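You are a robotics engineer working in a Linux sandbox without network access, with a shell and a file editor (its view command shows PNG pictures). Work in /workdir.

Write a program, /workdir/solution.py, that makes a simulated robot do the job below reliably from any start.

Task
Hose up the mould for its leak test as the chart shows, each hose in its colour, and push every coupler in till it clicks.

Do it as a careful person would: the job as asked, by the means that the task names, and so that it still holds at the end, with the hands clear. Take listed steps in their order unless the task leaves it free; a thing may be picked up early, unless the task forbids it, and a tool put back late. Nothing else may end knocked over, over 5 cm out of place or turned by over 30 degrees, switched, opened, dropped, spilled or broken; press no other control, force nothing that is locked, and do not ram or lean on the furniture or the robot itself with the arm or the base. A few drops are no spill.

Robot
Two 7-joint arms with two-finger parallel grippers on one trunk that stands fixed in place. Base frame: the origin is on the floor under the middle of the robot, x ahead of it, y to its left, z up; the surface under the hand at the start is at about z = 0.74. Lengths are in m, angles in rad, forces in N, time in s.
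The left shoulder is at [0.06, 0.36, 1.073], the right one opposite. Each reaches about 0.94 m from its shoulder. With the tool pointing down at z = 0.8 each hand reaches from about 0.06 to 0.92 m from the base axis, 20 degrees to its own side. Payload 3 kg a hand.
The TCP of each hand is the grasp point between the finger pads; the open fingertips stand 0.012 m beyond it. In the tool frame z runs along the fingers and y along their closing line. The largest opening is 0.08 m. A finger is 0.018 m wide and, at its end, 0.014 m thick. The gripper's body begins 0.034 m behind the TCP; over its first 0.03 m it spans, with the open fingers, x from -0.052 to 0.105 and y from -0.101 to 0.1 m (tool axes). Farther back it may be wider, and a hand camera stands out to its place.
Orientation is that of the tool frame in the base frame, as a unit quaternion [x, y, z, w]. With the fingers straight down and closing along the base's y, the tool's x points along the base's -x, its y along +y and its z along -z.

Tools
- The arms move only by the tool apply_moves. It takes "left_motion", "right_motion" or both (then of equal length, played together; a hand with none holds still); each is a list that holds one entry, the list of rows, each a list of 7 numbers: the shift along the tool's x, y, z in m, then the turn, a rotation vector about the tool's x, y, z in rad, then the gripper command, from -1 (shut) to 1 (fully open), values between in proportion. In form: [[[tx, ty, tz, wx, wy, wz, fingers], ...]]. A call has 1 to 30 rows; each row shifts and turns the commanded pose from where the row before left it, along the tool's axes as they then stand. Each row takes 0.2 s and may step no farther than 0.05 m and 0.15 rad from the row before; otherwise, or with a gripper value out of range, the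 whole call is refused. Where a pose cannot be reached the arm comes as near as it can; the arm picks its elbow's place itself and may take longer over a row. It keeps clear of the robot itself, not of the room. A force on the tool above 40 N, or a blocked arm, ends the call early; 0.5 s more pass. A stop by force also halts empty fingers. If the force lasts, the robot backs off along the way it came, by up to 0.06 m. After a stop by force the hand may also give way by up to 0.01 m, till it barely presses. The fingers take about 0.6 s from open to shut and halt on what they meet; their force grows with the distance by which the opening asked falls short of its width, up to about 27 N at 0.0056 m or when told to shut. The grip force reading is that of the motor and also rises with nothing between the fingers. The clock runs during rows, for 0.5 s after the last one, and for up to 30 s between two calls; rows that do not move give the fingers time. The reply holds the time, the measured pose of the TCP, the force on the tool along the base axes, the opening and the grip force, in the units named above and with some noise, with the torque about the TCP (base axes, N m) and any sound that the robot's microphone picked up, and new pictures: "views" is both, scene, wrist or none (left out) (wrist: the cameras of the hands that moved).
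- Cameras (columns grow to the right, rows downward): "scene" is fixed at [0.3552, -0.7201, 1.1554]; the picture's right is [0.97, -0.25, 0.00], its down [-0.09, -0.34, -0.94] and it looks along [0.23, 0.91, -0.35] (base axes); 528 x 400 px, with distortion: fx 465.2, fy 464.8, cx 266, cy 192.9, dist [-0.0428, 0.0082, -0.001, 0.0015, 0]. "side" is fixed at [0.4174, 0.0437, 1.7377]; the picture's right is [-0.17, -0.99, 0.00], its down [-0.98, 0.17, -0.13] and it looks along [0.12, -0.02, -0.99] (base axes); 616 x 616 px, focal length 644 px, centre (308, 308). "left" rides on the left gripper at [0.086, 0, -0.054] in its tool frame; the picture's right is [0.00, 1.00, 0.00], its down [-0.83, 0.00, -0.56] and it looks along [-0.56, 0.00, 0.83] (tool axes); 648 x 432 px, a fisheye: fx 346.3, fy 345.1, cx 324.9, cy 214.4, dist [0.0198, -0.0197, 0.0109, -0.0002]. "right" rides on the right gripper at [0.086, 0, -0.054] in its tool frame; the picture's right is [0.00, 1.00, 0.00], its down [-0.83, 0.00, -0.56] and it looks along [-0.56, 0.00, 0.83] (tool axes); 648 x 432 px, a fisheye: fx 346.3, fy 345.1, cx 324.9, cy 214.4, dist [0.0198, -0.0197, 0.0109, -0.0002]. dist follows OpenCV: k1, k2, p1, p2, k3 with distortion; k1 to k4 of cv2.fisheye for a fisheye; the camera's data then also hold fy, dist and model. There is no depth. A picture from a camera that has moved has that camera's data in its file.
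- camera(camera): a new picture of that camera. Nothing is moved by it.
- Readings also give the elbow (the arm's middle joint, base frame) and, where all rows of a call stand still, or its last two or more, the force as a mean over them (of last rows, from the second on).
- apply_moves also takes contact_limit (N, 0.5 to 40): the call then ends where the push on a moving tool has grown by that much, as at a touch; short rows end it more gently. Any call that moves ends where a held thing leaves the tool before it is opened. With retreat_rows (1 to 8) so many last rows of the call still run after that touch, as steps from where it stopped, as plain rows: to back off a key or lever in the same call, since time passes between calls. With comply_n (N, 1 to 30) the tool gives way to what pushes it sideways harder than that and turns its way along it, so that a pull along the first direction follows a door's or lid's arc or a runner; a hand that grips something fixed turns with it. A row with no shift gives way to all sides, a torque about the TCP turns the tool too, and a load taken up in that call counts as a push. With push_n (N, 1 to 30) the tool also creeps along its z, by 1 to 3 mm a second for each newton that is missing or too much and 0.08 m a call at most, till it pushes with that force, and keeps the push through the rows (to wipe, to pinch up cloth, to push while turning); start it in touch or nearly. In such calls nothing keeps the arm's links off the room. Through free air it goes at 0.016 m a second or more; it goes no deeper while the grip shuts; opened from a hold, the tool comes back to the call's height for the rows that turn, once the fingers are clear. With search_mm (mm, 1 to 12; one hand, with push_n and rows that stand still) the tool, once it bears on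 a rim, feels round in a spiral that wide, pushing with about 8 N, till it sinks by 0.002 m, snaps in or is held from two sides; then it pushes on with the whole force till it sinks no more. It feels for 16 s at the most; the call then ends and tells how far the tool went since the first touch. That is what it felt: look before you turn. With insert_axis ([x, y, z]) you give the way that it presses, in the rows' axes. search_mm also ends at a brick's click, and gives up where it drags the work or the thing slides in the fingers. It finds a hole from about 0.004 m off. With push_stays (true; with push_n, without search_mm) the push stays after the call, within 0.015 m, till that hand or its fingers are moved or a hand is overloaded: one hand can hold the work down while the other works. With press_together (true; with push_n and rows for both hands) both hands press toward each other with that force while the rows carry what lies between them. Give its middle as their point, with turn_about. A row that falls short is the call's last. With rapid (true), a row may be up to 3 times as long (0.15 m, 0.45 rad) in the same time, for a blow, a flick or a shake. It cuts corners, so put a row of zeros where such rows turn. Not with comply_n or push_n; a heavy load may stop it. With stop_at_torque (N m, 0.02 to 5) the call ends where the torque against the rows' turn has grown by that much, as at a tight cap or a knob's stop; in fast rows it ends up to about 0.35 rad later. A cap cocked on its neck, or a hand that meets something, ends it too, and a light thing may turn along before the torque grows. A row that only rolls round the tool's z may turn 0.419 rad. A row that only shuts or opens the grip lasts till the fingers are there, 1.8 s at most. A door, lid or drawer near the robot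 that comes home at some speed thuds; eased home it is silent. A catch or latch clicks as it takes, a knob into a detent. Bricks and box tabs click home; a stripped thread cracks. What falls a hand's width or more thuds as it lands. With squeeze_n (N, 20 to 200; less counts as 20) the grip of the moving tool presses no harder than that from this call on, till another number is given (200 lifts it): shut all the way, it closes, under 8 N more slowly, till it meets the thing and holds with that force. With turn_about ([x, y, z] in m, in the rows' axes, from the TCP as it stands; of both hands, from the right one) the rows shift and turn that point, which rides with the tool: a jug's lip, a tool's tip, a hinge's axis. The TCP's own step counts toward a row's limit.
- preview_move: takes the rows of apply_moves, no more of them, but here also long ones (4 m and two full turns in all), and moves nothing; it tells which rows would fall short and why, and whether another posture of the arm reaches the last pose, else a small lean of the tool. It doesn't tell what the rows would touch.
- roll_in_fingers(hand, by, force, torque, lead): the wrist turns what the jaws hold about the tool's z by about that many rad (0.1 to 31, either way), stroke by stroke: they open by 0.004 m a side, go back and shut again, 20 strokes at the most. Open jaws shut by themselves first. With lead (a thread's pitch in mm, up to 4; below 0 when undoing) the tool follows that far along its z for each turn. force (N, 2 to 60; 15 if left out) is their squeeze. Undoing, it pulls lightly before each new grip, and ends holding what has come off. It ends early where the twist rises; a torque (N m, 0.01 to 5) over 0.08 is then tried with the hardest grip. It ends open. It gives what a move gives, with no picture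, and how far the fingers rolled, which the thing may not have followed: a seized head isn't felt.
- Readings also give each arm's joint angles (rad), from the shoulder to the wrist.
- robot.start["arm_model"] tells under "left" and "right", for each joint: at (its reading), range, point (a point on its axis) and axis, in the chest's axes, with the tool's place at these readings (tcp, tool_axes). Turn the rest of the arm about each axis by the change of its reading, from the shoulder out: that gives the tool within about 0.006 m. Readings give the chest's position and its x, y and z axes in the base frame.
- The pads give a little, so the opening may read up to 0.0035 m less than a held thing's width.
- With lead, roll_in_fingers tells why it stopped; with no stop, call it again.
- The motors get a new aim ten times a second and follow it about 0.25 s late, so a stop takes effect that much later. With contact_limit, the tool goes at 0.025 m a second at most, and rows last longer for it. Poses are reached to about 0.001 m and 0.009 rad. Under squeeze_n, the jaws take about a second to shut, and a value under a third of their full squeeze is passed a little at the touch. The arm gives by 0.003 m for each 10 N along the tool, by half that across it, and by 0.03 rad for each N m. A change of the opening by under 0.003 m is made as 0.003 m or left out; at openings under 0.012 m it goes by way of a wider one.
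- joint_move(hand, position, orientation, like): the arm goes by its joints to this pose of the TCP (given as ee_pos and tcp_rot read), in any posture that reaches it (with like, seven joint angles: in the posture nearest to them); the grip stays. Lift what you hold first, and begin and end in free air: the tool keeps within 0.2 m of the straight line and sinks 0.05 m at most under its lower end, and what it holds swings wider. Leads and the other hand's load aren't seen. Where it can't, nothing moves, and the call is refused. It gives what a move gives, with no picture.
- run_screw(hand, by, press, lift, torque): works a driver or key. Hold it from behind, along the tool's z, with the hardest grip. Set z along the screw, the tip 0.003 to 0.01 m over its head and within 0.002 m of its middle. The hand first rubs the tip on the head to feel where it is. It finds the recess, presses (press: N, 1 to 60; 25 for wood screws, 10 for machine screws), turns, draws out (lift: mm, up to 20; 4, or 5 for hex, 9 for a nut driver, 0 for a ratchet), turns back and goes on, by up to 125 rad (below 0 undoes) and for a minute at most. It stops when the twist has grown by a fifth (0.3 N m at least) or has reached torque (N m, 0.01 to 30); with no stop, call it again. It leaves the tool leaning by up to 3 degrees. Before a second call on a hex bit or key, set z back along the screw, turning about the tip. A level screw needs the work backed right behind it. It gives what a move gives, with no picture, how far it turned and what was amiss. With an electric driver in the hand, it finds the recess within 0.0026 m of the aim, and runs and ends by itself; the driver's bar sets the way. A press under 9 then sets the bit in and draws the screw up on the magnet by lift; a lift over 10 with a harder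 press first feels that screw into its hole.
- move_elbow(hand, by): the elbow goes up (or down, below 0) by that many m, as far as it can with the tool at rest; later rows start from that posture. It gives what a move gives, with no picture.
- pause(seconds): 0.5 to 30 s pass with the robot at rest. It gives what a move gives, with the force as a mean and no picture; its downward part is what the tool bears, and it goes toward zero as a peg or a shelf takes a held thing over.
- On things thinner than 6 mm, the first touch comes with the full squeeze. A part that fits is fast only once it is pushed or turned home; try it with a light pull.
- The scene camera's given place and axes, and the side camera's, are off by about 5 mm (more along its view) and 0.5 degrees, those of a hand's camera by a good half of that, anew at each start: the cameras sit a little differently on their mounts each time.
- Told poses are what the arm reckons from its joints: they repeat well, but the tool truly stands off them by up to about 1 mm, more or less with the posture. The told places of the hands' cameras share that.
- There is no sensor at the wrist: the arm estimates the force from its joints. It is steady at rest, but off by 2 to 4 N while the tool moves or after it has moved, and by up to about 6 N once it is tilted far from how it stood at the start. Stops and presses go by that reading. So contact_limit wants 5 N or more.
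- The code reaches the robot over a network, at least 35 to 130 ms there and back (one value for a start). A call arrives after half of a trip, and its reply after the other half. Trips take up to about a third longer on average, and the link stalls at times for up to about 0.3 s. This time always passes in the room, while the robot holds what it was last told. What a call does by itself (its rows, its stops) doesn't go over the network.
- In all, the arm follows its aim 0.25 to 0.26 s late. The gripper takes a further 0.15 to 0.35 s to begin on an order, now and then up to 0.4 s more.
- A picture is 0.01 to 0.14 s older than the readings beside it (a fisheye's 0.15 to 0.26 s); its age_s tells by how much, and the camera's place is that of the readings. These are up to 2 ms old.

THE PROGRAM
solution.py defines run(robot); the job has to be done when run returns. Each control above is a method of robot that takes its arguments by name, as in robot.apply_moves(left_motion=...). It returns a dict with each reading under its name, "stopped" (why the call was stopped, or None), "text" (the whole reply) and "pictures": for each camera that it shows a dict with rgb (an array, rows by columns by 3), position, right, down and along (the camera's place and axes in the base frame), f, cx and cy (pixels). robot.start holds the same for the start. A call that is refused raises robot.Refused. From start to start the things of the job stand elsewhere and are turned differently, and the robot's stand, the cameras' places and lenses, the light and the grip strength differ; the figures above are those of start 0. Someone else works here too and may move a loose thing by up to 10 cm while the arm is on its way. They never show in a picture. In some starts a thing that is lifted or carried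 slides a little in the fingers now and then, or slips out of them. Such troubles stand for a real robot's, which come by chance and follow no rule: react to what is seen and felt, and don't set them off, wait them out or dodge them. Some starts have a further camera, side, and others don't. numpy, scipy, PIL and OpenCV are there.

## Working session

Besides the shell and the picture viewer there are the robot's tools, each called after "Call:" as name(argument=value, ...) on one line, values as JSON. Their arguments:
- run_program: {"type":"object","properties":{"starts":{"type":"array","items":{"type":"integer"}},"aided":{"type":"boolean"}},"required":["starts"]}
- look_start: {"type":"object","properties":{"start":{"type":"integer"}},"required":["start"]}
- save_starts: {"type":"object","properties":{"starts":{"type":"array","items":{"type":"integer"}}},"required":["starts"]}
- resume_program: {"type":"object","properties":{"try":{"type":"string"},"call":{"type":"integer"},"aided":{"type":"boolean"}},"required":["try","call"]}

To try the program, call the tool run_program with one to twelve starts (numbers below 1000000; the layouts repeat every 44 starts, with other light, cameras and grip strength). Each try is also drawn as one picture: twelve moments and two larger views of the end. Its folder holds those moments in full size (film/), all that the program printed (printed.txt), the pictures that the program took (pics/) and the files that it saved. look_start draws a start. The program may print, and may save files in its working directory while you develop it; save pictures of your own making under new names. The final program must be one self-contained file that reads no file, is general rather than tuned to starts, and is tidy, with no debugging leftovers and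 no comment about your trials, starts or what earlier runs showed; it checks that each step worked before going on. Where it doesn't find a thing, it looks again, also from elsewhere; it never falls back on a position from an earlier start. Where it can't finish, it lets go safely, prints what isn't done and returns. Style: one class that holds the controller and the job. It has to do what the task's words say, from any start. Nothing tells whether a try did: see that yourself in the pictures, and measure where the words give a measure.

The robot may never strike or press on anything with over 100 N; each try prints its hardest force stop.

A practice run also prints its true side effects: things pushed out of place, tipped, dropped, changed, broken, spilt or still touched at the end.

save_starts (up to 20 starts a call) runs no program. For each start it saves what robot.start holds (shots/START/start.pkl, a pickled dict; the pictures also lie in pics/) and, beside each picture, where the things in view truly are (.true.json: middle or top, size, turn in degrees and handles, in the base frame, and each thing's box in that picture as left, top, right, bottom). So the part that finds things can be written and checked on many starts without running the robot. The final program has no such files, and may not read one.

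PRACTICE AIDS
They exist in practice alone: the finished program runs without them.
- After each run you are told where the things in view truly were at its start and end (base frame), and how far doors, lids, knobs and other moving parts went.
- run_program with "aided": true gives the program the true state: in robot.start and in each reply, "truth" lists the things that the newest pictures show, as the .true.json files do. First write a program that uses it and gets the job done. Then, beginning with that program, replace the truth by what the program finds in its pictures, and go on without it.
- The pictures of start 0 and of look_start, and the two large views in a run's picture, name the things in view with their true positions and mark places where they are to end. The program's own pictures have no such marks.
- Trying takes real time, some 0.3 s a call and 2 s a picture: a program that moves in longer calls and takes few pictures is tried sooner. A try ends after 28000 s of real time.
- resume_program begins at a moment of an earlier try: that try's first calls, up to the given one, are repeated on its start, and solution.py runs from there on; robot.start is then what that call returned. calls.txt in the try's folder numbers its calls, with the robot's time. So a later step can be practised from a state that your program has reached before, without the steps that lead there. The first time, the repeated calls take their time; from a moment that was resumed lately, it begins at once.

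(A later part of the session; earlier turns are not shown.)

```bash
cd /workdir && cat src/70_act.py src/80_job.py dev/spy.py dev/build.py
```

```text
    # ------------------------------------------------------------------ handling a hose

    @staticmethod
    def way_out(grasp, length):
        """The poses by which the fingers leave a grasp, ending that far up along the tool."""
        return [(grasp.place + share * grasp.slant - rise * grasp.tool[:, 2], grasp.tool)
                for share, rise in ((0, 0.014), (1, 0.028), (1, length))]

    def take(self, grasp):
        """Grasps as planned if the coupler still lies there; true if the fingers then hold what they should."""
        hand, coupler = grasp.hand, grasp.coupler
        low, middle, over = self.way_out(grasp, 0.075)
        self.opening[hand] = grasp.opening
        reply = self.free_move(hand, [(over[0] + 0.09 * Z, grasp.tool), over], rest=2, views="wrist")
        if reply["stopped"] or not self.still_there(self.view(hand, reply), grasp):
            return False
        self.move(hand, [middle, low, (grasp.place, grasp.tool)], step=0.01, contact_limit=12)
        if self.pose(hand)[0][2] > grasp.place[2] + 0.0025:
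            self.note_snag(grasp)
        else:
            self.set_fingers(hand, 0.0)
            on_sleeve = grasp.behind < -SLEEVE_REAR
            if (0.0132 < self.width(hand) < 0.0165) if on_sleeve else (0.003 < self.width(hand) < 0.011):
                grasp.tip = (coupler.middle + TIP * coupler.axis - self.pose(hand)[0]) @ grasp.tool
                return True
            self.note_snag(grasp)
            self.set_fingers(hand, grasp.opening)
        self.free_move(hand, [middle, over], step=0.02)
        return False

    def still_there(self, view, grasp):
        """Whether a close picture shows the coupler or hose where the survey had it."""
        views, coupler = [self.add_shares(view)], grasp.coupler
        if grasp.behind > -SLEEVE_REAR:
            beads = self.beads(coupler)
            points = beads[np.abs(beads[:, 5] - grasp.behind) < 0.02, :3]
            return self.hose_likeness(views, points, coupler.colour).mean() > 0.0
        found = self.fit_coupler(views, coupler.pose, coupler.colour, (0.003, 0.002, 0.0, 0.05, 0.0))
        shift = (found.middle - coupler.middle) @ turn(coupler.yaw * Z)
        return found.score > 0.3 and abs(shift[0]) < 0.005 and abs(shift[1]) < 0.003

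    def note_snag(self, grasp):
        """Marks where the fingertips came down in vain, so that the next grasp is another."""
        tips = [grasp.place + 0.01 * grasp.tool[:, 2] + side * (grasp.opening / 2 + 0.012) * grasp.tool[:, 1]
                for side in (-1, 1)]
        self.snags.append(np.array([[*tip, 0.0, 0.0, 1.0] for tip in tips]))

    def holds(self, hand):
        return self.width(hand) > 0.003

    def let_go(self, hand, opening=0.026):
        """Opens the fingers and draws them straight out."""
        self.aim[hand] = self.base_pose(hand)
        self.set_fingers(hand, opening)
        place, tool = self.pose(hand)
        self.free_move(hand, [(place - 0.07 * tool[:, 2], tool)], step=0.02)

    @staticmethod
    def level(grasp):
        """The tool's axes that point the held coupler at the faces, and the way from the tool to its tip."""
        pitch = grasp.coupler.pose[4]
        tilt = np.arccos(-grasp.tool[2, 2])
        tool = tool_axes(0.0, tilt - pitch)
        rise = (grasp.tool @ grasp.tip)[2] - (grasp.behind + TIP) * np.sin(pitch)
        return tool, np.array([grasp.behind + TIP + rise * np.sin(pitch), 0.0, rise])

    def swing(self, grasp, y, height):
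        """Lifts the held end till the other one hangs below it, and lays that one down again beside y."""
        tool, place = self.level(grasp)[0], self.pose(grasp.hand)[0]
        ahead = -0.085 + 0.065 * ramp(height, 0.15, 0.3)
        back = min(place[0] - 0.02, -0.07)
        way = [] if grasp.coupler.port else self.way_out(grasp, 0.04)
        way += [(np.array([back, place[1], height]), grasp.tool), (np.array([ahead, y, height]), tool),
                (np.array([-0.095, y, 0.13]), tool), (np.array([-0.075, y, CARRY_HEIGHT]), tool)]
        return not self.move(grasp.hand, way, step=0.018)["stopped"] and self.holds(grasp.hand)

    def put_down(self, grasp, x, y):
        """Sets the held coupler on the table and lets go."""
        hand, (tool, _) = grasp.hand, self.level(grasp)
        if self.holds(hand):
            place = self.pose(hand)[0]
            self.free_move(hand, [(np.array([min(place[0], -0.055), place[1], max(place[2], CARRY_HEIGHT)]), tool),
                                  (np.array([x, y, CARRY_HEIGHT]), tool)], step=0.018)
            self.move(hand, [(np.array([x, y, GRASP_HEIGHT + 0.0005]), tool)], step=0.01, contact_limit=10)
        self.let_go(hand)

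    def insert(self, grasp, port):
        """Brings the held coupler before a port and pushes it in; true if it clicked."""
        hand, (tool, tip) = grasp.hand, self.level(grasp)
        front = np.array([-0.007, PORTS[port], PORT_HEIGHT]) - tip
        place = self.pose(hand)[0]
        way = [(np.array([min(place[0], front[0] - 0.008), place[1], CARRY_HEIGHT]), tool),
               (np.array([front[0] - 0.008, front[1], CARRY_HEIGHT]), tool), (front - 0.004 * X, tool), (front, tool)]
        if self.move(hand, way, step=0.014, rest=2)["stopped"] or not self.holds(hand):
            return False
        self.move(hand, [(front + 0.016 * X, tool)], step=0.005, contact_limit=6)
        return self.push_home(hand, port)

    def push_home(self, hand, port):
        """Pushes the held coupler on, feeling round for the bore if need be; true if it clicked."""
        if not self.holds(hand):
            return False
        self.heard = ""
        self.send(hand, [[0.0] * 6] * 5, push_n=23, search_mm=7, insert_axis=(X @ self.pose(hand)[1]).tolist())
        if "snap" in self.heard:
            self.clicked.add(port)
        return "snap" in self.heard

    def plug(self, grasp, port, wait=None, lift=None):
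        """Takes a coupler to a port; with wait, the hose's other end is laid down there on the way."""
        hand, coupler = grasp.hand, grasp.coupler
        if not self.take(grasp):
            return
        if wait is None:
            ready = not self.move(hand, self.way_out(grasp, 0.055), step=0.014)["stopped"]
            back = (min(coupler.middle[0], -0.05) - grasp.behind, coupler.middle[1])
        else:
            back = (-0.09, wait - np.sign(wait - PORTS[port]) * HANGING_GAP)
            ready = self.swing(grasp, back[1], lift)
        if ready and self.insert(grasp, port):
            self.let_go(hand)
            return
        place, tool = self.pose(hand)
        self.free_move(hand, [(place - 0.02 * X, tool)], step=0.008)
        self.put_down(grasp, *back)

    def lay_out(self, grasp, y):
        """Takes a hose by one end and lays it down straight, with that end at y."""
        if self.take(grasp):
            if grasp.coupler.port:
                place, tool = self.pose(grasp.hand)
                self.move(grasp.hand, [(place - 0.03 * X, tool)], step=0.005)
                self.clicked.discard(grasp.coupler.port)
            self.swing(grasp, y, 0.17)
            self.put_down(grasp, -0.1, y)

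    def drag(self, grasp, shift):
        """Draws a hose over the table by that shift."""
        if self.take(grasp):
            lifted = grasp.place + 0.012 * Z
            self.move(grasp.hand, [(lifted, grasp.tool)], step=0.006)
            self.move(grasp.hand, [(lifted + shift, grasp.tool), (lifted + shift - 0.008 * Z, grasp.tool)],
                      step=0.01, contact_limit=9)
            self.let_go(grasp.hand, 0.02)

    def press(self, grasp):
        """Pushes a coupler home that already sits in its port."""
        if self.take(grasp):
            self.push_home(grasp.hand, grasp.coupler.port)
            if self.pose(grasp.hand)[0][0] + grasp.behind > SEATED - 0.002:
                self.clicked.add(grasp.coupler.port)
            self.let_go(grasp.hand)

    # ------------------------------------------------------------------ the job

    @staticmethod
    def handedness(coupler):
        """1 for the left end of a hose's bend, -1 for the right end."""
        steps = np.diff(coupler.course[::2, :2], axis=0)
        ways = np.unwrap(np.arctan2(steps[:, 1], steps[:, 0]))
        return 1.0 if ways[-1] > ways[0] else -1.0

    def is_tidy(self, coupler, lane):
        """Whether a loose hose lies in its lane, flat, untwisted and pointing at the faces."""
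        if coupler.mate is None:
            return False
        across = np.r_[coupler.course[:, 1], coupler.middle[1], coupler.mate.middle[1]]
        gap = self.handedness(coupler) * (coupler.middle - coupler.mate.middle) @ heading(coupler.yaw + np.pi / 2)
        return (lane[0] < across.min() and across.max() < lane[1] and gap > 0.02
                and max(abs(coupler.yaw), abs(coupler.mate.yaw)) < 0.8)

    def loose_hoses(self, scene, waiting):
        """For each hose of the chart that is still waiting, the ends of a loose hose, the first end first."""
        found = {}
        for colour in COLOURS:
            ends = [c for c in scene if c.colour == colour and not c.port and not (c.mate and c.mate.port)]
            hoses = [[c, c.mate] for c in ends if c.mate and c.middle[1] < c.mate.middle[1]]
            wanted = [hose for hose in waiting if hose.colour == colour]
            single = [c for c in ends if not c.mate]
            if len(hoses) < len(wanted) and len(single) in (1, 2):
                hoses.append(single)
            hoses.sort(key=lambda pair: np.mean([c.middle[1] for c in pair]))
            if len(hoses) == len(wanted):
                for hose, pair in zip(wanted, hoses):
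                    side = np.sign(hose.wait - PORTS[hose.first])
                    found[hose.first] = sorted(pair, key=lambda c: side * (self.handedness(c) if c.mate else c.middle[1]))
        return found

    def attempt(self, kind, hose, limit):
        """Counts an attempt unless that many have been made."""
        self.tries[kind, hose.first] += 1
        return self.tries[kind, hose.first] <= limit

    def tidy(self, hose, ends, scene):
        """Lays a loose hose out in its lane by the end that is best to grasp; false if none is free."""
        side, choices = np.sign(hose.wait - PORTS[hose.first]), []
        for index, end in enumerate(ends):
            y = hose.spot + index * side * HANGING_GAP
            grasp = self.plan_grasp(self.hand_for((end.middle[1] + y) / 2), end, scene)
            choices.append((grasp.cost + 0.4 * index, y, grasp))
        cost, y, grasp = min(choices, key=lambda choice: choice[0])
        if cost > CLEAR_GRASP or not self.attempt("tidy", hose, 3):
            return False
        self.lay_out(grasp, y)
        return True

    def pull_free(self, hose, end, goal, scene):
        """Draws an end that can't be grasped toward a goal by its hose; false if no part of that is free."""
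        hand = self.hand_for((end.middle[1] + goal[1]) / 2)
        grasp = self.plan_grasp(hand, end, scene, behind=np.arange(0.023, 0.17, 0.009))
        if grasp.cost > CLEAR_GRASP + 1 or not self.attempt("drag", hose, 5):
            return False
        shift = np.append(goal - end.middle[:2], 0.0)
        self.drag(grasp, unit(shift) * np.clip(1.2 * np.linalg.norm(shift), 0.035, 0.08))
        return True

    def finish_hose(self, hose, plugged, port, scene):
        """Works on a hose that is in at one end; false if nothing can be done with what was seen."""
        single = [c for c in scene if c.colour == hose.colour and not c.port and not c.mate]
        end = plugged.mate or (single[0] if len(single) == 1 else None)
        if end is None:
            return False
        if not end.port:
            grasp = self.plan_grasp(self.hand_for((end.middle[1] + PORTS[port]) / 2), end, scene, port=port)
            if grasp.cost < CLEAR_GRASP and self.attempt("second", hose, 6):
                self.plug(grasp, port)
                return True
            if self.tries["drag", hose.first] < 2 * (1 + self.tries["unplug", hose.first]):
                if self.pull_free(hose, end, np.array([-0.07, hose.wait]), scene):
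                    return True
        grasp = self.plan_grasp(self.hand_for((plugged.middle[1] + hose.spot) / 2), plugged, scene)
        if grasp.cost == np.inf or not self.attempt("unplug", hose, 2):
            return False
        side = np.sign(hose.wait - PORTS[hose.first])
        self.lay_out(grasp, hose.spot + (plugged.port == hose.second) * side * HANGING_GAP)
        return True

    def start_hose(self, waiting, scene):
        """Clears the lanes, then plugs the next hose in at one end; false if nothing can be done."""
        loose = self.loose_hoses(scene, waiting)
        untidy = [hose for hose in waiting[::-1]
                  if hose.first in loose and not self.is_tidy(loose[hose.first][0], hose.lane)]
        if any(self.tidy(hose, loose[hose.first], scene) for hose in untidy):
            return True
        for hose in untidy:
            if self.tries["tidy", hose.first] < 3 and self.pull_free(
                    hose, loose[hose.first][0], np.array([-0.11, hose.spot]), scene):
                return True
        hose = waiting[0]
        if hose.first not in loose:
            return False
        end = loose[hose.first][0]
        grasp = self.plan_grasp(self.hand_for((end.middle[1] + PORTS[hose.first]) / 2), end, scene, port=hose.first)
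        if grasp.cost < CLEAR_GRASP and self.attempt("first", hose, 7):
            self.plug(grasp, hose.first, hose.wait, hose.lift)
            return True
        return (self.tidy(hose, loose[hose.first], scene)
                or self.pull_free(hose, end, np.array([-0.11, hose.spot]), scene))

    def faults(self, scene):
        """The hoses of the chart that are not seen to be in at both ends, clicked home."""
        ports = {coupler.port: coupler for coupler in scene if coupler.port}
        return [hose for hose in CHART if not all(
            name in ports and name in self.clicked and ports[name].colour == hose.colour
            and ports[name].middle[0] > SEATED - 0.003 for name in (hose.first, hose.second))]

    def step(self, scene, hoses):
        """Does the next thing for these unfinished hoses; false if nothing can be done."""
        ports = {coupler.port: coupler for coupler in scene if coupler.port}
        waiting = []
        for hose in hoses:
            inside = [ports[name] for name in (hose.first, hose.second) if name in ports]
            for end in inside:
                if end.port not in self.clicked or end.middle[0] <= SEATED - 0.003:
                    grasp = self.plan_grasp(self.hand_for(end.middle[1]), end, scene)
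                    if grasp.cost < np.inf and self.attempt("press", hose, 4):
                        self.press(grasp)
                        return True
            if len(inside) == 1:
                port = hose.second if inside[0].port == hose.first else hose.first
                return self.finish_hose(hose, inside[0], port, scene)
            if not inside:
                waiting.append(hose)
        return bool(waiting) and self.start_hose(waiting, scene)

    def work(self):
        """Looks and acts in turn till the job is seen to be done; gives the hoses that are not."""
        if not self.find_rig():
            return list(CHART)
        idle, given_up = 0, []
        for _ in range(60):
            scene = self.survey(idle)
            faults = self.faults(scene)
            hoses = [hose for hose in faults if hose not in given_up]
            if not hoses:
                break
            snags = len(self.snags)
            idle = 0 if self.step(scene, hoses) else idle + 1
            if len(self.snags) == snags:
                self.snags = []
            for hand in HANDS:
                self.park(hand)
            if idle == 4:
                idle, given_up = 0, given_up + hoses[:1]
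        return faults


def run(robot):
    job = HoseJob(robot)
    for hose in job.work():
        print(f"Not done: the {hose.colour} hose from {hose.first} to {hose.second}.")
import pickle, time, traceback
np.set_printoptions(precision=1, suppress=True, linewidth=170)
_LOG = open('log.txt', 'w'); _REC = open('views.pkl', 'wb')
def log(*a): print(*a, file=_LOG, flush=True)
def _c(c): return '%s%s(%.0f,%.0f,%.0f y%.0f p%.0f s%.2f)' % (c.colour[:3], '@' + c.port if c.port else '', *(c.middle * 1e3), np.degrees(c.yaw), np.degrees(c.pose[4]), c.score)
def _g(g): return 'cost %.2f' % g.cost + ('' if g.cost == np.inf else ' %s %s b%.0f at%s yaw%.0f tilt%.0f open%.0f slant%.0f' % (g.hand[0], _c(g.coupler), g.behind * 1e3, g.place * 1e3, np.degrees(np.arctan2(-g.tool[0, 1], g.tool[1, 1])), np.degrees(np.arccos(-g.tool[2, 2])), g.opening * 1e3, g.slant[1] * 1e3))
class _Count:
    def __init__(self, robot): self.r = robot; self.start = robot.start; self.n = 0
    def __getattr__(self, k):
        def f(**kw): self.n += 1; return getattr(self.r, k)(**kw)
        return f
class Spy(HoseJob):
    calls = 0; tag = 'cal'; truth = None; cycle = 0
    def send(self, hand, rows, **options):
        r = super().send(hand, rows, **options); self.calls += 1
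        if r.get('truth'): self.truth = r['truth']
        stop = r['stopped'] and ('TOUCH' if 'as was asked' in r['stopped'] else 'FORCE40' if 'passed its limit' in r['stopped'] else 'SANK' if 'sank' in r['stopped'] else 'STOP:' + r['stopped'][:130])
        if self.tag not in ('cal', 'survey', 'park') or stop or r.get('heard'):
            log('   ', self.calls, 't=%.0f' % r['t'], self.tag, hand[0], self.pose(hand)[0] * 1e3, 'F', self.force(hand), 'w%.1f' % (self.width(hand) * 1e3), stop or '', r.get('heard') or '')
        return r
    def view(self, hand, reply):
        v = super().view(hand, reply)
        p = {k: x for k, x in v.picture.items() if k != 'rgb'}
        pickle.dump(dict(call=self.calls, cycle=self.cycle, tag=self.tag, hand=hand, picture=p, frame=self.frame[hand], mount=self.mount[hand], reading={k: x for k, x in self.reading.items() if k.startswith(hand)}, truth=reply.get('truth')), _REC); _REC.flush()
        return v
    def fit_rig(self, hand, views):
        n = super().fit_rig(hand, views); log('RIG', hand, len(views), n, self.frame[hand][0] * 1e3, self.mount[hand] * 1e3); return n
    def survey(self, askew=0):
        self.cycle += 1; self.tag = 'survey'; S = super().survey(askew); done = set(); out = []
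        for c in sorted(S, key=lambda c: c.middle[1]):
            if id(c) in done: continue
            done |= {id(c), id(c.mate)}
            if c.port and c.mate and c.mate.port: out.append('%s=%s[%.0f %.0f s%.2f %.2f m%.2f]' % (c.port, c.mate.port, c.middle[0] * 1e3, c.mate.middle[0] * 1e3, c.score, c.mate.score, c.merit))
            else: out.append(_c(c) + ('~' + _c(c.mate) + 'm%.2f' % c.merit if c.mate else '~NONE'))
        log('SURVEY', self.cycle, 'call', self.calls, 't=%.0f' % self.reading['t'], len(S), ' | '.join(out)); return S
    def plan_grasp(self, *a, **k):
        g = super().plan_grasp(*a, **k); log('  plan', _g(g), _c(a[1]) if g.cost == np.inf else ''); return g
    def still_there(self, view, grasp):
        ok = super().still_there(view, grasp)
        if grasp.behind < .018:
            c = grasp.coupler; f = self.fit_coupler([view], c.pose, c.colour, (0.003, 0.002, 0.0, 0.05, 0.0)); log('  there', ok, (f.middle - c.middle) @ turn(c.yaw * Z) * 1e3, '%.2f' % f.score)
        return ok
def _wrap(name, loud):
    def f(self, *a, **k):
        old = self.tag; self.tag = name
        if loud: log('ACT', self.cycle, name, _g(a[0]), *a[1:])
        r = getattr(HoseJob, name)(self, *a, **k); self.tag = old
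        if r is False: log('  FAILED', name)
        return r
    setattr(Spy, name, f)
for _n in ('plug', 'lay_out', 'drag', 'press'): _wrap(_n, True)
for _n in ('take', 'swing', 'put_down', 'insert', 'push_home', 'let_go', 'park'): _wrap(_n, False)
def run(robot):
    job = Spy(robot)
    try: left = job.work()
    except Exception: log('CRASH', traceback.format_exc()); raise
    log('END', 't=%.0f' % job.reading['t'], 'cycles', job.cycle, [h.first for h in left], dict(job.tries))
import glob,sys
src=''.join(open(f).read() for f in sorted(glob.glob('/workdir/src/*.py')))
open('/workdir/dev/job.py','w').write(src)
if len(sys.argv)>1:
    extra=''.join('\n\n'+open(f'/workdir/dev/{n}.py').read() for n in sys.argv[1:] if n!='final')
    open('/workdir/solution.py','w').write(src+extra)
```

```bash
cd /workdir && python3 dev/build.py spy && python3 -c "import solution" && rm -f log.txt views.pkl && cat dev/rec.py dev/t_see.py dev/lib.py
```

```text
from lib import *
import job, importlib, os
from job import *
np.set_printoptions(precision=3,suppress=True,linewidth=170)
def rundir(r): return glob.glob(f'/workdir/runs/{r:03d}_*')[0] if isinstance(r,int) else r
def records(r):
    d=rundir(r);out=[];f=open(d+'/views.pkl','rb')
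    J=[(n,json.load(open(n))) for n in sorted(glob.glob(d+'/pics/*_left.json')+glob.glob(d+'/pics/*_right.json'))]
    k=0
    while True:
        try: x=pickle.load(f)
        except EOFError: break
        for i in list(range(k,len(J)))+list(range(k)):
            n,m=J[i]
            if np.allclose(m['position'],x['picture']['position'],atol=6e-5) and abs(m['age_s']-x['picture']['age_s'])<1e-3: x['file']=n[:-4]+'png';k=i+1;break
        out.append(x)
    return out
def rgb(x): return cv2.imread(x['file'])[...,::-1].copy()
class _R: start=start(0)
def mk(recs):
    j=HoseJob(_R);V=[]
    for x in recs:
        h=x['hand'];j.frame[h]=x['frame'];j.mount[h]=x['mount'];j.reading.update(x['reading'])
        V.append(j.view(h,{'pictures':{h:dict(x['picture'],rgb=rgb(x))}}))
    return j,V
def surveys(R,tag='survey',n=3):
    S=[x for x in R if x['tag']==tag];return [S[i:i+n] for i in range(0,len(S)-n+1,n)]
def true_couplers(x):
    o,a=x['frame'];H=[];k=-1
    for t in x['truth'] or []:
        if t['name'].endswith(' hose'):k+=1
        elif 'coupler' in t['name']:
            u=heading(np.radians(t['yaw']+90),np.radians(90-t['tilt']))
            H.append((t['name'].split()[0],k,(np.array(t['centre'])-o)@a,u@a))
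    return H
from rec import *
import sys,time
def draw(j,v,C,z=1):
    im=np.uint8((v.picture['rgb']*1.3).clip(0,255)).copy()
    for c in C:
        col={'red':(255,255,0),'blue':(0,255,255),'black':(0,255,0)}[c.colour]
        P=np.stack(j.project(v,c.course)[:2],-1)
        cv2.polylines(im,[np.int32(P*8)],False,col if c.mate else (255,0,255),1,cv2.LINE_AA,3)
        P=np.stack(j.project(v,c.middle+np.outer([REAR,TIP],c.axis))[:2],-1)
        cv2.polylines(im,[np.int32(P*8)],False,(255,255,255),1,cv2.LINE_AA,3)
    return im
def compare(C,T):
    out=[];used=set()
    for n,k,c,u in T:
        d=[np.linalg.norm(x.middle-c) if x.colour==n else 9 for x in C]
        if not d or min(d)>.008: out.append(f'MISS {n}{(c*1e3).round()}');continue
        i=int(np.argmin(d));x=C[i];used.add(i);x.k=k;u=u*np.sign(u@x.axis);x.err=np.r_[(x.middle-c)@np.array([heading(x.yaw),heading(x.yaw+np.pi/2),Z]).T*1e3,np.degrees([(x.yaw-np.arctan2(u[1],u[0])+np.pi)%(2*np.pi)-np.pi,x.pose[4]-np.arcsin(u[2])])]
    for i,x in enumerate(C):
        if i not in used: out.append(f'EXTRA {x.colour}{(x.middle*1e3).round()} {x.score:.2f}')
        elif x.mate is None: out.append(f'nomate {x.colour}{x.middle[1]*1e3:.0f}')
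        elif getattr(x.mate,'k',None)!=x.k: out.append(f'WRONG {x.colour}{x.middle[1]*1e3:.0f}')
    return out
if __name__=='__main__':
    ims=[];E=[]
    for d in sorted(glob.glob('/workdir/runs/'+sys.argv[1])):
        if d.endswith('012_start13'):continue
        R=records(d)
        for S in surveys(R,n=int(sys.argv[2])):
            j,V=mk(S);t=time.time();C=j.read_scene(V);t=time.time()-t
            T=max((true_couplers(x) for x in S),key=len);o=compare(C,T);e=np.array([x.err for x in C if hasattr(x,'err')]);E+=[x.err for x in C if hasattr(x,'err') and abs(x.middle[1]-np.mean([v.eye[1] for v in V]))<.17]
            print(d[-7:],S[0]['hand'][0],'%.1fs'%t,'minscore %.2f'%min(x.score for x in C if hasattr(x,'err')),'L',[len(x.course) for x in C if x.mate][:3],'; '.join(o))
            ims.append(draw(j,V[1],C))
    print(np.mean(E,0),np.std(E,0),np.abs(E).max(0))
    save('a',grid(ims[:12],3),.9)
import numpy as np, cv2, pickle, json, glob
def axes(p):
    R=np.array([p['right'],p['down'],p['along']],float).T
    u,_,v=np.linalg.svd(R); return u@v
def project(p,X):
    X=np.asarray(X,float); c=(X-p['position'])@axes(p)
    m=p.get('model'); fy=p.get('fy',p['f'])
    if m=='fisheye':
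        r=np.hypot(c[...,0],c[...,1])+1e-12; th=np.arctan2(r,c[...,2]); k=p['dist']
        d=th*(1+k[0]*th**2+k[1]*th**4+k[2]*th**6+k[3]*th**8)/r
        return np.stack([p['cx']+p['f']*d*c[...,0],p['cy']+fy*d*c[...,1]],-1)
    x=c[...,0]/c[...,2];y=c[...,1]/c[...,2]
    if m=='radial':
        k1,k2,p1,p2,k3=p['dist'];r2=x*x+y*y;s=1+k1*r2+k2*r2**2+k3*r2**3
        x,y=x*s+2*p1*x*y+p2*(r2+2*x*x),y*s+p1*(r2+2*y*y)+2*p2*x*y
    return np.stack([p['cx']+p['f']*x,p['cy']+fy*y],-1)
def ray(p,uv):
    uv=np.asarray(uv,float).reshape(-1,1,2);K=np.array([[p['f'],0,p['cx']],[0,p.get('fy',p['f']),p['cy']],[0,0,1]])
    m=p.get('model')
    n=cv2.fisheye.undistortPoints(uv,K,np.array(p['dist'])) if m=='fisheye' else cv2.undistortPoints(uv,K,np.array(p.get('dist',[0.]*5),float))
    d=np.c_[n.reshape(-1,2),np.ones(len(n))]@axes(p).T
    return d/np.linalg.norm(d,axis=1,keepdims=True)
def tri(obs):
    A=np.zeros((3,3));b=np.zeros(3)
    for p,uv in obs:
        d=ray(p,uv)[0];M=np.eye(3)-np.outer(d,d);A+=M;b+=M@p['position']
    return np.linalg.solve(A,b)
def onz(p,uv,z):
    d=ray(p,uv);return p['position']+d*((z-p['position'][2])/d[:,2])[:,None]
def start(s): return pickle.load(open(f'/workdir/shots/{s}/start.pkl','rb'))
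def truth(s):
    T={}
    for f in glob.glob(f'/workdir/shots/{s}/pics/*.true.json'):
        for t in json.load(open(f))['things']: T[(t['name'],tuple(t.get('centre',[])))]=t
    return list(T.values())
def save(name,rgb,z=1):
    if z!=1: rgb=cv2.resize(rgb,None,fx=z,fy=z,interpolation=cv2.INTER_CUBIC if z>1 else cv2.INTER_AREA)
    cv2.imwrite(f'/workdir/tmp/{name}.png',rgb[...,::-1])
def grid(ims,n):
    ims=list(ims)
    while len(ims)%n: ims.append(np.zeros_like(ims[0]))
    return np.vstack([np.hstack(ims[i:i+n]) for i in range(0,len(ims),n)])
```

Call:
run_program(starts=[0,1,5,3])

```text
start 0: the program ran to its end; ended at 936 s after 383 calls; force stops 0; side effects: none; picture: runs/013_start0/film.png
truly, at the start (base frame, m): blue hose middle [0.473, 0.055, 0.744]; blue coupler middle [0.582, 0.033, 0.748], turned -112.0 degrees; blue coupler middle [0.566, -0.006, 0.748], turned -112.0 degrees; blue hose middle [0.524, 0.149, 0.744]; blue coupler middle [0.635, 0.161, 0.748], turned -94.0 degrees; blue coupler middle [0.632, 0.119, 0.748], turned -94.0 degrees; red hose middle [0.491, 0.279, 0.744]; red coupler middle [0.599, 0.254, 0.748], turned -114.0 degrees; red coupler middle [0.582, 0.216, 0.748], turned -114.0 degrees; red hose middle [0.528, -0.144, 0.744]; red coupler middle [0.629, -0.098, 0.748], turned -76.0 degrees; red coupler middle [0.639, -0.139, 0.748], turned -76.0 degrees; black hose middle [0.467, -0.225, 0.744]; black coupler middle [0.558, -0.182, 0.748], turned -77.0 degrees; black coupler middle [0.567, -0.223, 0.748], turned -77.0 degrees; guide bush middle [0.62, 0.38, 0.753], turned -90.0 degrees
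truly, at the end (base frame, m): blue hose middle [0.571, -0.063, 0.773]; blue coupler middle [0.678, -0.01, 0.782], turned -89.0 degrees; blue coupler middle [0.678, -0.115, 0.782], turned -90.0 degrees; blue hose middle [0.574, 0.141, 0.767]; blue coupler middle [0.678, 0.21, 0.782], turned -89.0 degrees; blue coupler middle [0.678, 0.071, 0.782], turned -91.0 degrees; red hose middle [0.571, 0.085, 0.77]; red coupler middle [0.678, 0.14, 0.782], turned -90.0 degrees; red coupler middle [0.678, 0.03, 0.782], turned -90.0 degrees; red hose middle [0.578, -0.143, 0.772]; red coupler middle [0.678, -0.05, 0.782], turned -89.0 degrees; red coupler middle [0.678, -0.234, 0.782], turned -91.0 degrees; black hose middle [0.581, -0.174, 0.769]; black coupler middle [0.678, -0.155, 0.782], turned -90.0 degrees; black coupler middle [0.678, -0.195, 0.782], turned -90.0 degrees; copper insert middle [0.475, 0.47, 0.75], turned -78.0 degrees

start 1: the program ran to its end; ended at 851 s after 327 calls; force stops 0; side effects: none; picture: runs/013_start1/film.png
truly, at the start (base frame, m): blue hose middle [0.585, 0.048, 0.744]; blue coupler middle [0.673, 0.115, 0.748], turned -64.0 degrees; blue coupler middle [0.692, 0.078, 0.748], turned -63.0 degrees; blue hose middle [0.553, 0.28, 0.744]; blue coupler middle [0.657, 0.241, 0.748], turned -121.0 degrees; blue coupler middle [0.635, 0.205, 0.748], turned -121.0 degrees; red hose middle [0.561, 0.375, 0.744]; red coupler middle [0.668, 0.348, 0.748], turned -115.0 degrees; red coupler middle [0.65, 0.31, 0.748], turned -115.0 degrees; red hose middle [0.572, -0.029, 0.744]; red coupler middle [0.677, 0.008, 0.748], turned -81.0 degrees; red coupler middle [0.683, -0.034, 0.748], turned -81.0 degrees;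 black hose middle [0.58, -0.125, 0.744]; black coupler middle [0.667, -0.078, 0.748], turned -74.0 degrees; black coupler middle [0.679, -0.118, 0.748], turned -74.0 degrees; return spring middle [0.605, 0.485, 0.75], turned -90.0 degrees
truly, at the end (base frame, m): blue hose middle [0.621, 0.037, 0.772]; blue coupler middle [0.728, 0.09, 0.782], turned -89.0 degrees; blue coupler middle [0.728, -0.015, 0.782], turned -90.0 degrees; blue hose middle [0.624, 0.241, 0.768]; blue coupler middle [0.728, 0.31, 0.782], turned -90.0 degrees; blue coupler middle [0.728, 0.17, 0.782], turned -90.0 degrees; red hose middle [0.621, 0.185, 0.77]; red coupler middle [0.728, 0.24, 0.782], turned -90.0 degrees; red coupler middle [0.728, 0.13, 0.782], turned -90.0 degrees; red hose middle [0.628, -0.044, 0.771]; red coupler middle [0.728, 0.05, 0.782], turned -89.0 degrees; red coupler middle [0.728, -0.134, 0.782], turned -91.0 degrees; black hose middle [0.631, -0.074, 0.769]; black coupler middle [0.728, -0.055, 0.782], turned -90.0 degrees; black coupler middle [0.728, -0.095, 0.782], turned -90.0 degrees; locating ring middle [0.525, 0.48, 0.745], turned -90.0 degrees

start 5: the program ran to its end; ended at 1517 s after 596 calls; force stops 0; side effects: none; picture: runs/013_start5/film.png
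truly, at the start (base frame, m): blue hose middle [0.519, 0.023, 0.744]; blue coupler middle [0.62, 0.069, 0.748], turned -76.0 degrees; blue coupler middle [0.63, 0.029, 0.748], turned -76.0 degrees; blue hose middle [0.581, 0.183, 0.744]; blue coupler middle [0.692, 0.173, 0.748], turned -106.0 degrees; blue coupler middle [0.68, 0.132, 0.748], turned -106.0 degrees; red hose middle [0.512, 0.286, 0.744]; red coupler middle [0.622, 0.27, 0.748], turned -109.0 degrees; red coupler middle [0.608, 0.23, 0.748], turned -109.0 degrees; red hose middle [0.516, -0.074, 0.744]; red coupler middle [0.619, -0.033, 0.748], turned -79.0 degrees; red coupler middle [0.627, -0.075, 0.748], turned -79.0 degrees; black hose middle [0.592, -0.149, 0.744]; black coupler middle [0.69, -0.17, 0.748], turned -114.0 degrees; black coupler middle [0.673, -0.208, 0.748], turned -114.0 degrees; hose chart middle [0.912, -0.022, 0.883], turned -95.0 degrees
truly, at the end (base frame, m): blue hose middle [0.62, -0.013, 0.772]; blue coupler middle [0.728, 0.04, 0.782], turned -89.0 degrees; blue coupler middle [0.728, -0.065, 0.782], turned -90.0 degrees; blue hose middle [0.623, 0.191, 0.768]; blue coupler middle [0.728, 0.26, 0.782], turned -89.0 degrees; blue coupler middle [0.727, 0.121, 0.781], turned -91.0 degrees; red hose middle [0.621, 0.135, 0.777]; red coupler middle [0.728, 0.08, 0.782], turned 90.0 degrees; red coupler middle [0.728, 0.19, 0.782], turned 90.0 degrees; red hose middle [0.628, -0.093, 0.772]; red coupler middle [0.728, 0.0, 0.782], turned -89.0 degrees; red coupler middle [0.728, -0.184, 0.782], turned -91.0 degrees; black hose middle [0.631, -0.124, 0.769]; black coupler middle [0.728, -0.105, 0.782], turned -90.0 degrees; black coupler middle [0.728, -0.145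, 0.782], turned -90.0 degrees; locating ring middle [0.535, 0.471, 0.745], turned -74.0 degrees

start 3: the program ran to its end; ended at 868 s after 333 calls; force stops 0; side effects: none; picture: runs/013_start3/film.png
truly, at the start (base frame, m): blue hose middle [0.617, 0.034, 0.744]; blue coupler middle [0.732, 0.027, 0.748], turned -105.0 degrees; blue coupler middle [0.707, -0.037, 0.748], turned -116.0 degrees; blue hose middle [0.555, 0.117, 0.747]; blue coupler middle [0.667, 0.12, 0.749], turned 105.0 degrees; blue coupler middle [0.652, 0.177, 0.749], turned 111.0 degrees; red hose middle [0.619, 0.307, 0.744]; red coupler middle [0.724, 0.266, 0.748], turned -127.0 degrees; red coupler middle [0.698, 0.233, 0.748], turned -127.0 degrees; red hose middle [0.563, -0.135, 0.744]; red coupler middle [0.66, -0.081, 0.748], turned -72.0 degrees; red coupler middle [0.673, -0.121, 0.748], turned -72.0 degrees; black hose middle [0.61, -0.284, 0.744]; black coupler middle [0.676, -0.209, 0.748], turned -54.0 degrees; black coupler middle [0.701, -0.243, 0.748], turned -54.0 degrees; locating ring middle [0.575, 0.38, 0.745], turned -90.0 degrees
truly, at the end (base frame, m): blue hose middle [0.671, -0.063, 0.771]; blue coupler middle [0.778, -0.01, 0.782], turned -89.0 degrees; blue coupler middle [0.778, -0.115, 0.782], turned -90.0 degrees; blue hose middle [0.673, 0.14, 0.773]; blue coupler middle [0.778, 0.071, 0.782], turned 89.0 degrees; blue coupler middle [0.778, 0.21, 0.782], turned 91.0 degrees; red hose middle [0.671, 0.081, 0.771]; red coupler middle [0.778, 0.14, 0.782], turned -90.0 degrees; red coupler middle [0.778, 0.03, 0.782], turned -90.0 degrees; red hose middle [0.679, -0.143, 0.77]; red coupler middle [0.778, -0.05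, 0.782], turned -89.0 degrees; red coupler middle [0.778, -0.234, 0.782], turned -91.0 degrees; black hose middle [0.682, -0.173, 0.767]; black coupler middle [0.778, -0.155, 0.782], turned -90.0 degrees; black coupler middle [0.778, -0.195, 0.782], turned -90.0 degrees; copper insert middle [0.575, 0.47, 0.75], turned -78.0 degrees
```

```bash
cd /workdir && for s in 0 1 3 5; do echo "== $s"; grep -E "^(ACT|END|CRASH|  FAILED|RIG)" runs/013_start$s/log.txt | cut -c1-170; done
```

```text
== 0
RIG left 2 14 [690.6   1.3 740.1] [ 1.7 -0.3  0.7 -1.6  1.8  0.7]
RIG left 7 45 [690.1   0.3 740.1] [ 0.7 -0.2  0.4 -2.2  1.9  3.1]
RIG right 2 17 [690.8   2.1 741.3] [ 1.6 -2.5  9.9  3.9 -2.8 -3.5]
RIG right 7 56 [690.2   1.  741.1] [-0.8 -1.9 10.2  6.8  1.3 -4.7]
ACT 1 lay_out cost 0.00 l red(-107,215,8 y-24 p0 s0.90) b9 at[-115.2  218.4   15.5] yaw-24 tilt20 open30 slant0 0.25
ACT 2 lay_out cost 0.00 r red(-51,-139,8 y14 p2 s0.89) b9 at[ -59.5 -141.5   15.5] yaw14 tilt22 open30 slant0 -0.095
ACT 3 plug cost 0.00 r bla(-133,-183,8 y14 p0 s0.88) b9 at[-141.7 -184.7   15.5] yaw14 tilt20 open30 slant0 D -0.225 0.15
ACT 4 plug cost 0.11 r bla(-28,-214,8 y-11 p3 s0.77) b9 at[ -37.1 -212.    15.5] yaw-11 tilt23 open30 slant0 E
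  FAILED push_home
  FAILED insert
ACT 5 plug cost 0.30 r bla(-28,-225,8 y-16 p2 s0.77) b9 at[ -36.3 -222.5   15.5] yaw-8 tilt22 open30 slant0 E
  FAILED push_home
  FAILED insert
ACT 6 plug cost 0.44 r bla(-28,-238,8 y-20 p3 s0.75) b9 at[ -36.  -234.4   15.5] yaw4 tilt23 open38 slant0 E
  FAILED push_home
  FAILED insert
ACT 7 plug cost 0.32 r bla(-35,-246,8 y-27 p3 s0.72) b9 at[ -43.1 -242.2   15.5] yaw-11 tilt23 open38 slant0 E
  FAILED push_home
  FAILED insert
ACT 8 plug cost 0.24 r bla(-44,-252,8 y-32 p3 s0.72) b12 at[ -54.1 -246.    15.5] yaw-24 tilt23 open30 slant0 E
ACT 9 plug cost 0.43 r red(-91,-97,8 y0 p-0 s0.91) b9 at[-99.9 -96.8  15.5] yaw0 tilt20 open21 slant0 F -0.08 0.15
ACT 10 plug cost 0.32 r red(-76,-108,8 y48 p1 s0.90) b6 at[ -80.4 -112.4   15.5] yaw40 tilt14 open30 slant0 OUT 2
ACT 11 plug cost 0.00 r blu(-123,-7,8 y-22 p0 s0.88) b9 at[-131.2   -3.7   15.5] yaw-22 tilt20 open30 slant0 C 0.03 0.15
ACT 12 plug cost 0.13 l blu(-67,11,8 y44 p0 s0.82) b9 at[-73.1   5.1  15.5] yaw36 tilt20 open30 slant0 IN 2
ACT 13 plug cost 0.00 l blu(-53,161,8 y-5 p2 s0.81) b9 at[-62.3 161.6  15.5] yaw-5 tilt22 open30 slant0 A 0.11 0.15
ACT 14 plug cost 0.28 l blu(-42,112,8 y-29 p2 s0.81) b12 at[-52.5 117.6  15.5] yaw-21 tilt16 open30 slant0 IN 1
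  FAILED push_home
  FAILED insert
ACT 15 plug cost 0.24 l blu(-44,106,8 y-30 p2 s0.79) b9 at[-52.1 110.3  15.5] yaw-22 tilt16 open30 slant0 IN 1
ACT 16 plug cost 0.43 l red(-91,249,8 y-1 p1 s0.89) b9 at[-100.2  249.2   15.5] yaw-1 tilt21 open21 slant0 OUT 1 0.14 0.33
ACT 17 plug cost 0.13 l red(-65,156,9 y37 p-8 s0.83) b9 at[-72.  150.3  17. ] yaw29 tilt14 open30 slant0 B
END t=936 cycles 18 [] {('tidy', 'OUT 1'): 1, ('tidy', 'F'): 1, ('first', 'D'): 1, ('second', 'D'): 5, ('first', 'F'): 1, ('second', 'F'): 1, ('first', 'C'): 1, ('second'
== 1
RIG left 2 15 [740.7 100.9 739.8] [ 3.8  1.5  1.4 -0.   1.1 -0.4]
RIG left 7 53 [740.2 100.6 739.6] [ 1.9  1.3  0.9  1.5  5.9 -4.4]
RIG right 2 16 [739.1 103.3 740.7] [ 3.5 -2.2  2.9  2.9 -2.6 -4.3]
RIG right 7 51 [738.3 101.7 741.6] [ 1.1 -1.3  2.1  3.2 -0.9 -4.4]
ACT 1 lay_out cost 0.00 l red(-88,211,8 y-25 p0 s0.87) b9 at[-96.2 214.6  15.5] yaw-25 tilt21 open30 slant0 0.25
  FAILED swing
ACT 2 lay_out cost 0.00 l red(-93,210,8 y-28 p0 s0.88) b9 at[-100.6  213.8   15.5] yaw-28 tilt20 open30 slant0 0.25
ACT 3 lay_out cost 0.00 l blu(-47,-22,8 y27 p2 s0.79) b9 at[-55.4 -25.8  15.5] yaw27 tilt22 open30 slant0 0.005
ACT 4 lay_out cost 0.04 r red(-56,-134,8 y9 p0 s0.88) b9 at[ -64.9 -135.    15.5] yaw9 tilt20 open25 slant0 -0.095
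ACT 5 plug cost 0.00 r bla(-73,-178,8 y17 p2 s0.80) b9 at[ -81.2 -180.2   15.5] yaw17 tilt22 open30 slant0 D -0.225 0.15
ACT 6 plug cost 0.47 r bla(-27,-224,8 y-15 p1 s0.74) b12 at[ -38.8 -220.8   15.5] yaw-7 tilt21 open30 slant0 E
  FAILED push_home
  FAILED insert
ACT 7 plug cost 0.13 r bla(-27,-236,8 y-19 p2 s0.75) b12 at[ -38.4 -232.3   15.5] yaw-19 tilt27 open30 slant0 E
ACT 8 plug cost 0.04 r red(-91,-96,8 y-1 p-0 s0.88) b9 at[-100.1  -95.8   15.5] yaw-1 tilt20 open25 slant0 F -0.08 0.15
ACT 9 plug cost 0.28 l red(-92,-98,8 y55 p0 s0.90) b12 at[ -99.4 -107.8   15.5] yaw47 tilt14 open30 slant0 OUT 2
ACT 10 plug cost 0.04 l blu(-90,5,8 y-0 p0 s0.81) b9 at[-98.7   5.1  15.5] yaw-0 tilt20 open25 slant0 C 0.03 0.15
ACT 11 plug cost 0.06 l blu(-87,23,8 y53 p1 s0.82) b12 at[-94.3  13.5  15.5] yaw53 tilt21 open30 slant0 IN 2
ACT 12 plug cost 0.00 l blu(-82,141,8 y-31 p-0 s0.82) b9 at[-89.2 145.3  15.5] yaw-31 tilt20 open30 slant0 A 0.11 0.15
ACT 13 plug cost 0.47 l blu(-58,97,8 y-38 p1 s0.82) b12 at[-67.6 104.8  15.5] yaw-22 tilt14 open38 slant0 IN 1
ACT 14 plug cost 0.00 l red(-90,251,8 y-1 p0 s0.82) b9 at[-99.3 251.5  15.5] yaw-1 tilt20 open30 slant0 OUT 1 0.14 0.33
ACT 15 plug cost 0.00 l red(-71,161,9 y38 p-7 s0.82) b9 at[-77.6 155.4  17.2] yaw38 tilt14 open30 slant0 B
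END t=851 cycles 16 [] {('tidy', 'OUT 1'): 2, ('tidy', 'C'): 1, ('tidy', 'F'): 1, ('first', 'D'): 1, ('second', 'D'): 2, ('first', 'F'): 1, ('second', 'F'): 1, ('first', 
== 3
RIG left 2 15 [790.    2.3 739.8] [ 1.9  0.1 -0.8  0.1  2.7  1.9]
RIG left 7 48 [788.7   0.1 739. ] [ 1.   0.7 -0.6  3.5 -2.3  8.3]
RIG right 2 17 [792.1  -2.3 739.4] [-0.4  1.2 -2.2 -1.8 -0.1 -0.1]
RIG right 7 56 [790.9  -1.7 741.3] [-1.8  2.6 -3.8 -1.7  6.2 -5.9]
ACT 1 lay_out cost 0.00 r blu(-83,-37,8 y-26 p-0 s0.81) b9 at[-90.6 -33.2  15.5] yaw-26 tilt20 open30 slant0 0.005
ACT 2 lay_out cost 0.00 r red(-117,-121,8 y18 p0 s0.92) b9 at[-125.3 -123.6   15.5] yaw18 tilt20 open30 slant0 -0.095
ACT 3 lay_out cost 0.00 r bla(-114,-209,8 y37 p1 s0.84) b9 at[-121.5 -214.5   15.5] yaw37 tilt21 open30 slant0 -0.165
ACT 4 plug cost 0.00 r bla(-90,-166,8 y-0 p1 s0.85) b9 at[ -99.5 -166.2   15.5] yaw-0 tilt21 open30 slant0 D -0.225 0.15
ACT 5 plug cost 0.09 r bla(-28,-217,8 y-14 p3 s0.75) b12 at[ -39.7 -214.6   15.5] yaw-14 tilt23 open30 slant0 E
  FAILED push_home
  FAILED insert
ACT 6 plug cost 0.13 r bla(-28,-229,8 y-18 p2 s0.75) b9 at[ -36.4 -226.    15.5] yaw-10 tilt22 open30 slant0 E
ACT 7 plug cost 0.00 r red(-91,-97,8 y-0 p0 s0.90) b9 at[-100.1  -97.    15.5] yaw-0 tilt21 open30 slant0 F -0.08 0.15
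ACT 8 plug cost 0.38 r red(-90,-100,9 y54 p2 s0.87) b9 at[ -95.5 -107.3   15.7] yaw46 tilt15 open30 slant0 OUT 2
ACT 9 plug cost 0.04 r blu(-93,2,8 y-0 p0 s0.85) b9 at[-101.8    2.2   15.5] yaw-0 tilt21 open25 slant0 C 0.03 0.15
ACT 10 plug cost 0.06 l blu(-89,21,8 y54 p1 s0.85) b12 at[-96.3  11.8  15.5] yaw54 tilt21 open30 slant0 IN 2
ACT 11 plug cost 0.00 l blu(-138,177,9 y22 p4 s0.88) b9 at[-145.9  174.    15.5] yaw22 tilt24 open30 slant0 A 0.11 0.15
ACT 12 plug cost 0.43 l blu(-46,105,9 y-33 p2 s0.79) b9 at[-53.7 110.   15.5] yaw-25 tilt27 open30 slant0 IN 1
ACT 13 plug cost 0.00 l red(-92,233,9 y-38 p0 s0.84) b9 at[-98.9 238.1  15.5] yaw-38 tilt20 open30 slant0 OUT 1 0.14 0.33
ACT 14 plug cost 0.10 l red(-68,160,10 y33 p-9 s0.83) b9 at[-75.5 154.9  18.4] yaw33 tilt14 open30 slant0 B
  FAILED push_home
  FAILED insert
ACT 15 plug cost 0.00 l red(-62,145,11 y32 p-14 s0.79) b9 at[-69.4 140.9  20.2] yaw32 tilt14 open30 slant0 B
END t=868 cycles 16 [] {('tidy', 'C'): 1, ('tidy', 'F'): 1, ('tidy', 'D'): 1, ('first', 'D'): 1, ('second', 'D'): 2, ('first', 'F'): 1, ('second', 'F'): 1, ('first', 'C')
== 5
RIG left 2 16 [740.7  49.3 739.8] [ 1.3 -2.1 -4.1 -0.9  0.1 -0.5]
RIG left 7 54 [740.6  50.5 739.5] [ 0.5 -3.8 -4.4 -4.7  5.  -2. ]
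RIG right 2 16 [738.   50.1 739.4] [ 0.7  2.7 -0.8 -2.   0.4 -0.2]
RIG right 7 50 [736.9  50.8 740.6] [ 0.4  3.  -2.1 -4.1  3.  -3.6]
ACT 1 lay_out cost 0.00 l red(-117,220,8 y-20 p0 s0.89) b9 at[-125.6  223.    15.5] yaw-20 tilt20 open30 slant0 0.31
ACT 2 lay_out cost 0.00 l blu(-109,-21,8 y14 p1 s0.85) b9 at[-117.9  -23.3   15.5] yaw14 tilt21 open30 slant0 0.005
ACT 3 lay_out cost 0.00 r red(-113,-125,9 y11 p1 s0.92) b9 at[-122.  -126.4   15.8] yaw11 tilt21 open30 slant0 -0.095
ACT 4 plug cost 0.00 r bla(-51,-220,8 y-24 p3 s0.81) b9 at[ -58.9 -216.3   15.5] yaw-24 tilt23 open30 slant0 D -0.225 0.15
ACT 5 plug cost 0.15 r bla(-28,-232,8 y-18 p3 s0.80) b9 at[ -36.4 -229.6   15.5] yaw-18 tilt28 open30 slant0 E
  FAILED push_home
  FAILED insert
ACT 6 plug cost 0.39 r bla(-30,-238,8 y-21 p3 s0.82) b12 at[ -40.9 -233.5   15.5] yaw-5 tilt23 open38 slant0 E
  FAILED push_home
  FAILED insert
ACT 7 plug cost 0.32 r bla(-34,-246,8 y-25 p3 s0.76) b9 at[ -42.4 -241.8   15.5] yaw-9 tilt23 open38 slant0 E
  FAILED push_home
  FAILED insert
ACT 8 plug cost 0.22 r bla(-42,-251,8 y-30 p4 s0.78) b9 at[ -49.7 -246.6   15.5] yaw-22 tilt29 open30 slant0 E
  FAILED push_home
  FAILED insert
ACT 9 plug cost 0.50 r bla(-45,-255,8 y-33 p3 s0.75) b12 at[ -55.2 -248.7   15.5] yaw-25 tilt28 open30 slant0 E
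ACT 10 plug cost 0.00 r red(-90,-94,8 y0 p0 s0.89) b9 at[-98.8 -93.7  15.5] yaw0 tilt20 open30 slant0 F -0.08 0.15
ACT 11 plug cost 0.35 r red(-94,-97,8 y56 p1 s0.84) b12 at[-100.8 -107.3   15.5] yaw48 tilt14 open30 slant0 OUT 2
ACT 12 plug cost 0.00 r blu(-90,5,8 y0 p0 s0.84) b9 at[-99.3   5.2  15.5] yaw0 tilt20 open30 slant0 C 0.03 0.15
ACT 13 plug cost 0.13 l blu(-71,11,8 y46 p1 s0.77) b9 at[-76.8   4.3  15.5] yaw38 tilt21 open30 slant0 IN 2
ACT 14 plug cost 0.00 l blu(-47,123,8 y-17 p2 s0.78) b9 at[-56.  125.5  15.5] yaw-17 tilt22 open30 slant0 A 0.11 0.15
  FAILED push_home
  FAILED insert
ACT 15 plug cost 0.00 l blu(-80,170,8 y0 p-0 s0.82) b9 at[-88.7 170.3  15.5] yaw0 tilt20 open30 slant0 A 0.11 0.15
ACT 16 plug cost 0.36 l blu(-66,92,8 y-42 p1 s0.84) b9 at[-72.7  98.2  15.5] yaw-34 tilt15 open30 slant0 IN 1
  FAILED push_home
  FAILED insert
ACT 17 plug cost 0.44 l blu(-29,125,8 y-21 p3 s0.82) b9 at[-37.5 128.   15.5] yaw3 tilt23 open38 slant0 IN 1
  FAILED push_home
  FAILED insert
ACT 18 plug cost 0.40 l blu(-36,121,8 y-26 p1 s0.81) b6 at[-41.  123.3  15.5] yaw-10 tilt22 open38 slant0 IN 1
ACT 19 plug cost 0.09 l red(-98,225,8 y-17 p0 s0.82) b12 at[-109.3  228.4   15.5] yaw-17 tilt21 open25 slant0 OUT 1 0.14 0.33
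  FAILED push_home
  FAILED insert
ACT 20 drag cost 0.24 l red(-72,114,9 y7 p-7 s0.70) b77 at[-151.2  102.1   27.5] yaw10 tilt20 open30 slant0 [-0.   0.1  0. ]
ACT 22 drag cost 0.44 l red(-90,163,8 y13 p0 s0.76) b122 at[-206.5  128.8   15.5] yaw28 tilt20 open30 slant0 [-0.   0.1  0. ]
ACT 23 drag cost 0.31 l red(-138,131,8 y-29 p-0 s0.90) b77 at[-206.4  166.8   15.5] yaw-23 tilt20 open21 slant0 [0.  0.1 0. ]
ACT 24 drag cost 0.44 l red(-130,195,26 y-38 p13 s0.85) b122 at[-224.6  268.9   15.5] yaw-27 tilt20 open30 slant0 [0.  0.1 0. ]
ACT 25 lay_out cost 0.27 l red(-114,248,8 y-46 p0 s0.89) b6 at[-116.4  254.2   15.5] yaw-46 tilt20 open30 slant0 0.25
ACT 26 plug cost 0.00 l red(-93,247,8 y-2 p1 s0.88) b9 at[-102.2  247.3   15.5] yaw-2 tilt21 open30 slant0 OUT 1 0.14 0.33
ACT 27 plug cost 0.13 l red(-80,157,9 y45 p-1 s0.88) b9 at[-86.8 150.7  15.9] yaw37 tilt19 open30 slant0 B
  FAILED push_home
  FAILED insert
ACT 28 plug cost 0.04 l red(-75,153,9 y44 p-4 s0.87) b12 at[-83.8 144.5  17. ] yaw44 tilt16 open30 slant0 B
END t=1517 cycles 29 [] {('tidy', 'OUT 1'): 2, ('tidy', 'C'): 1, ('tidy', 'F'): 1, ('first', 'D'): 1, ('second', 'D'): 5, ('first', 'F'): 1, ('second', 'F'): 1, ('first',
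```

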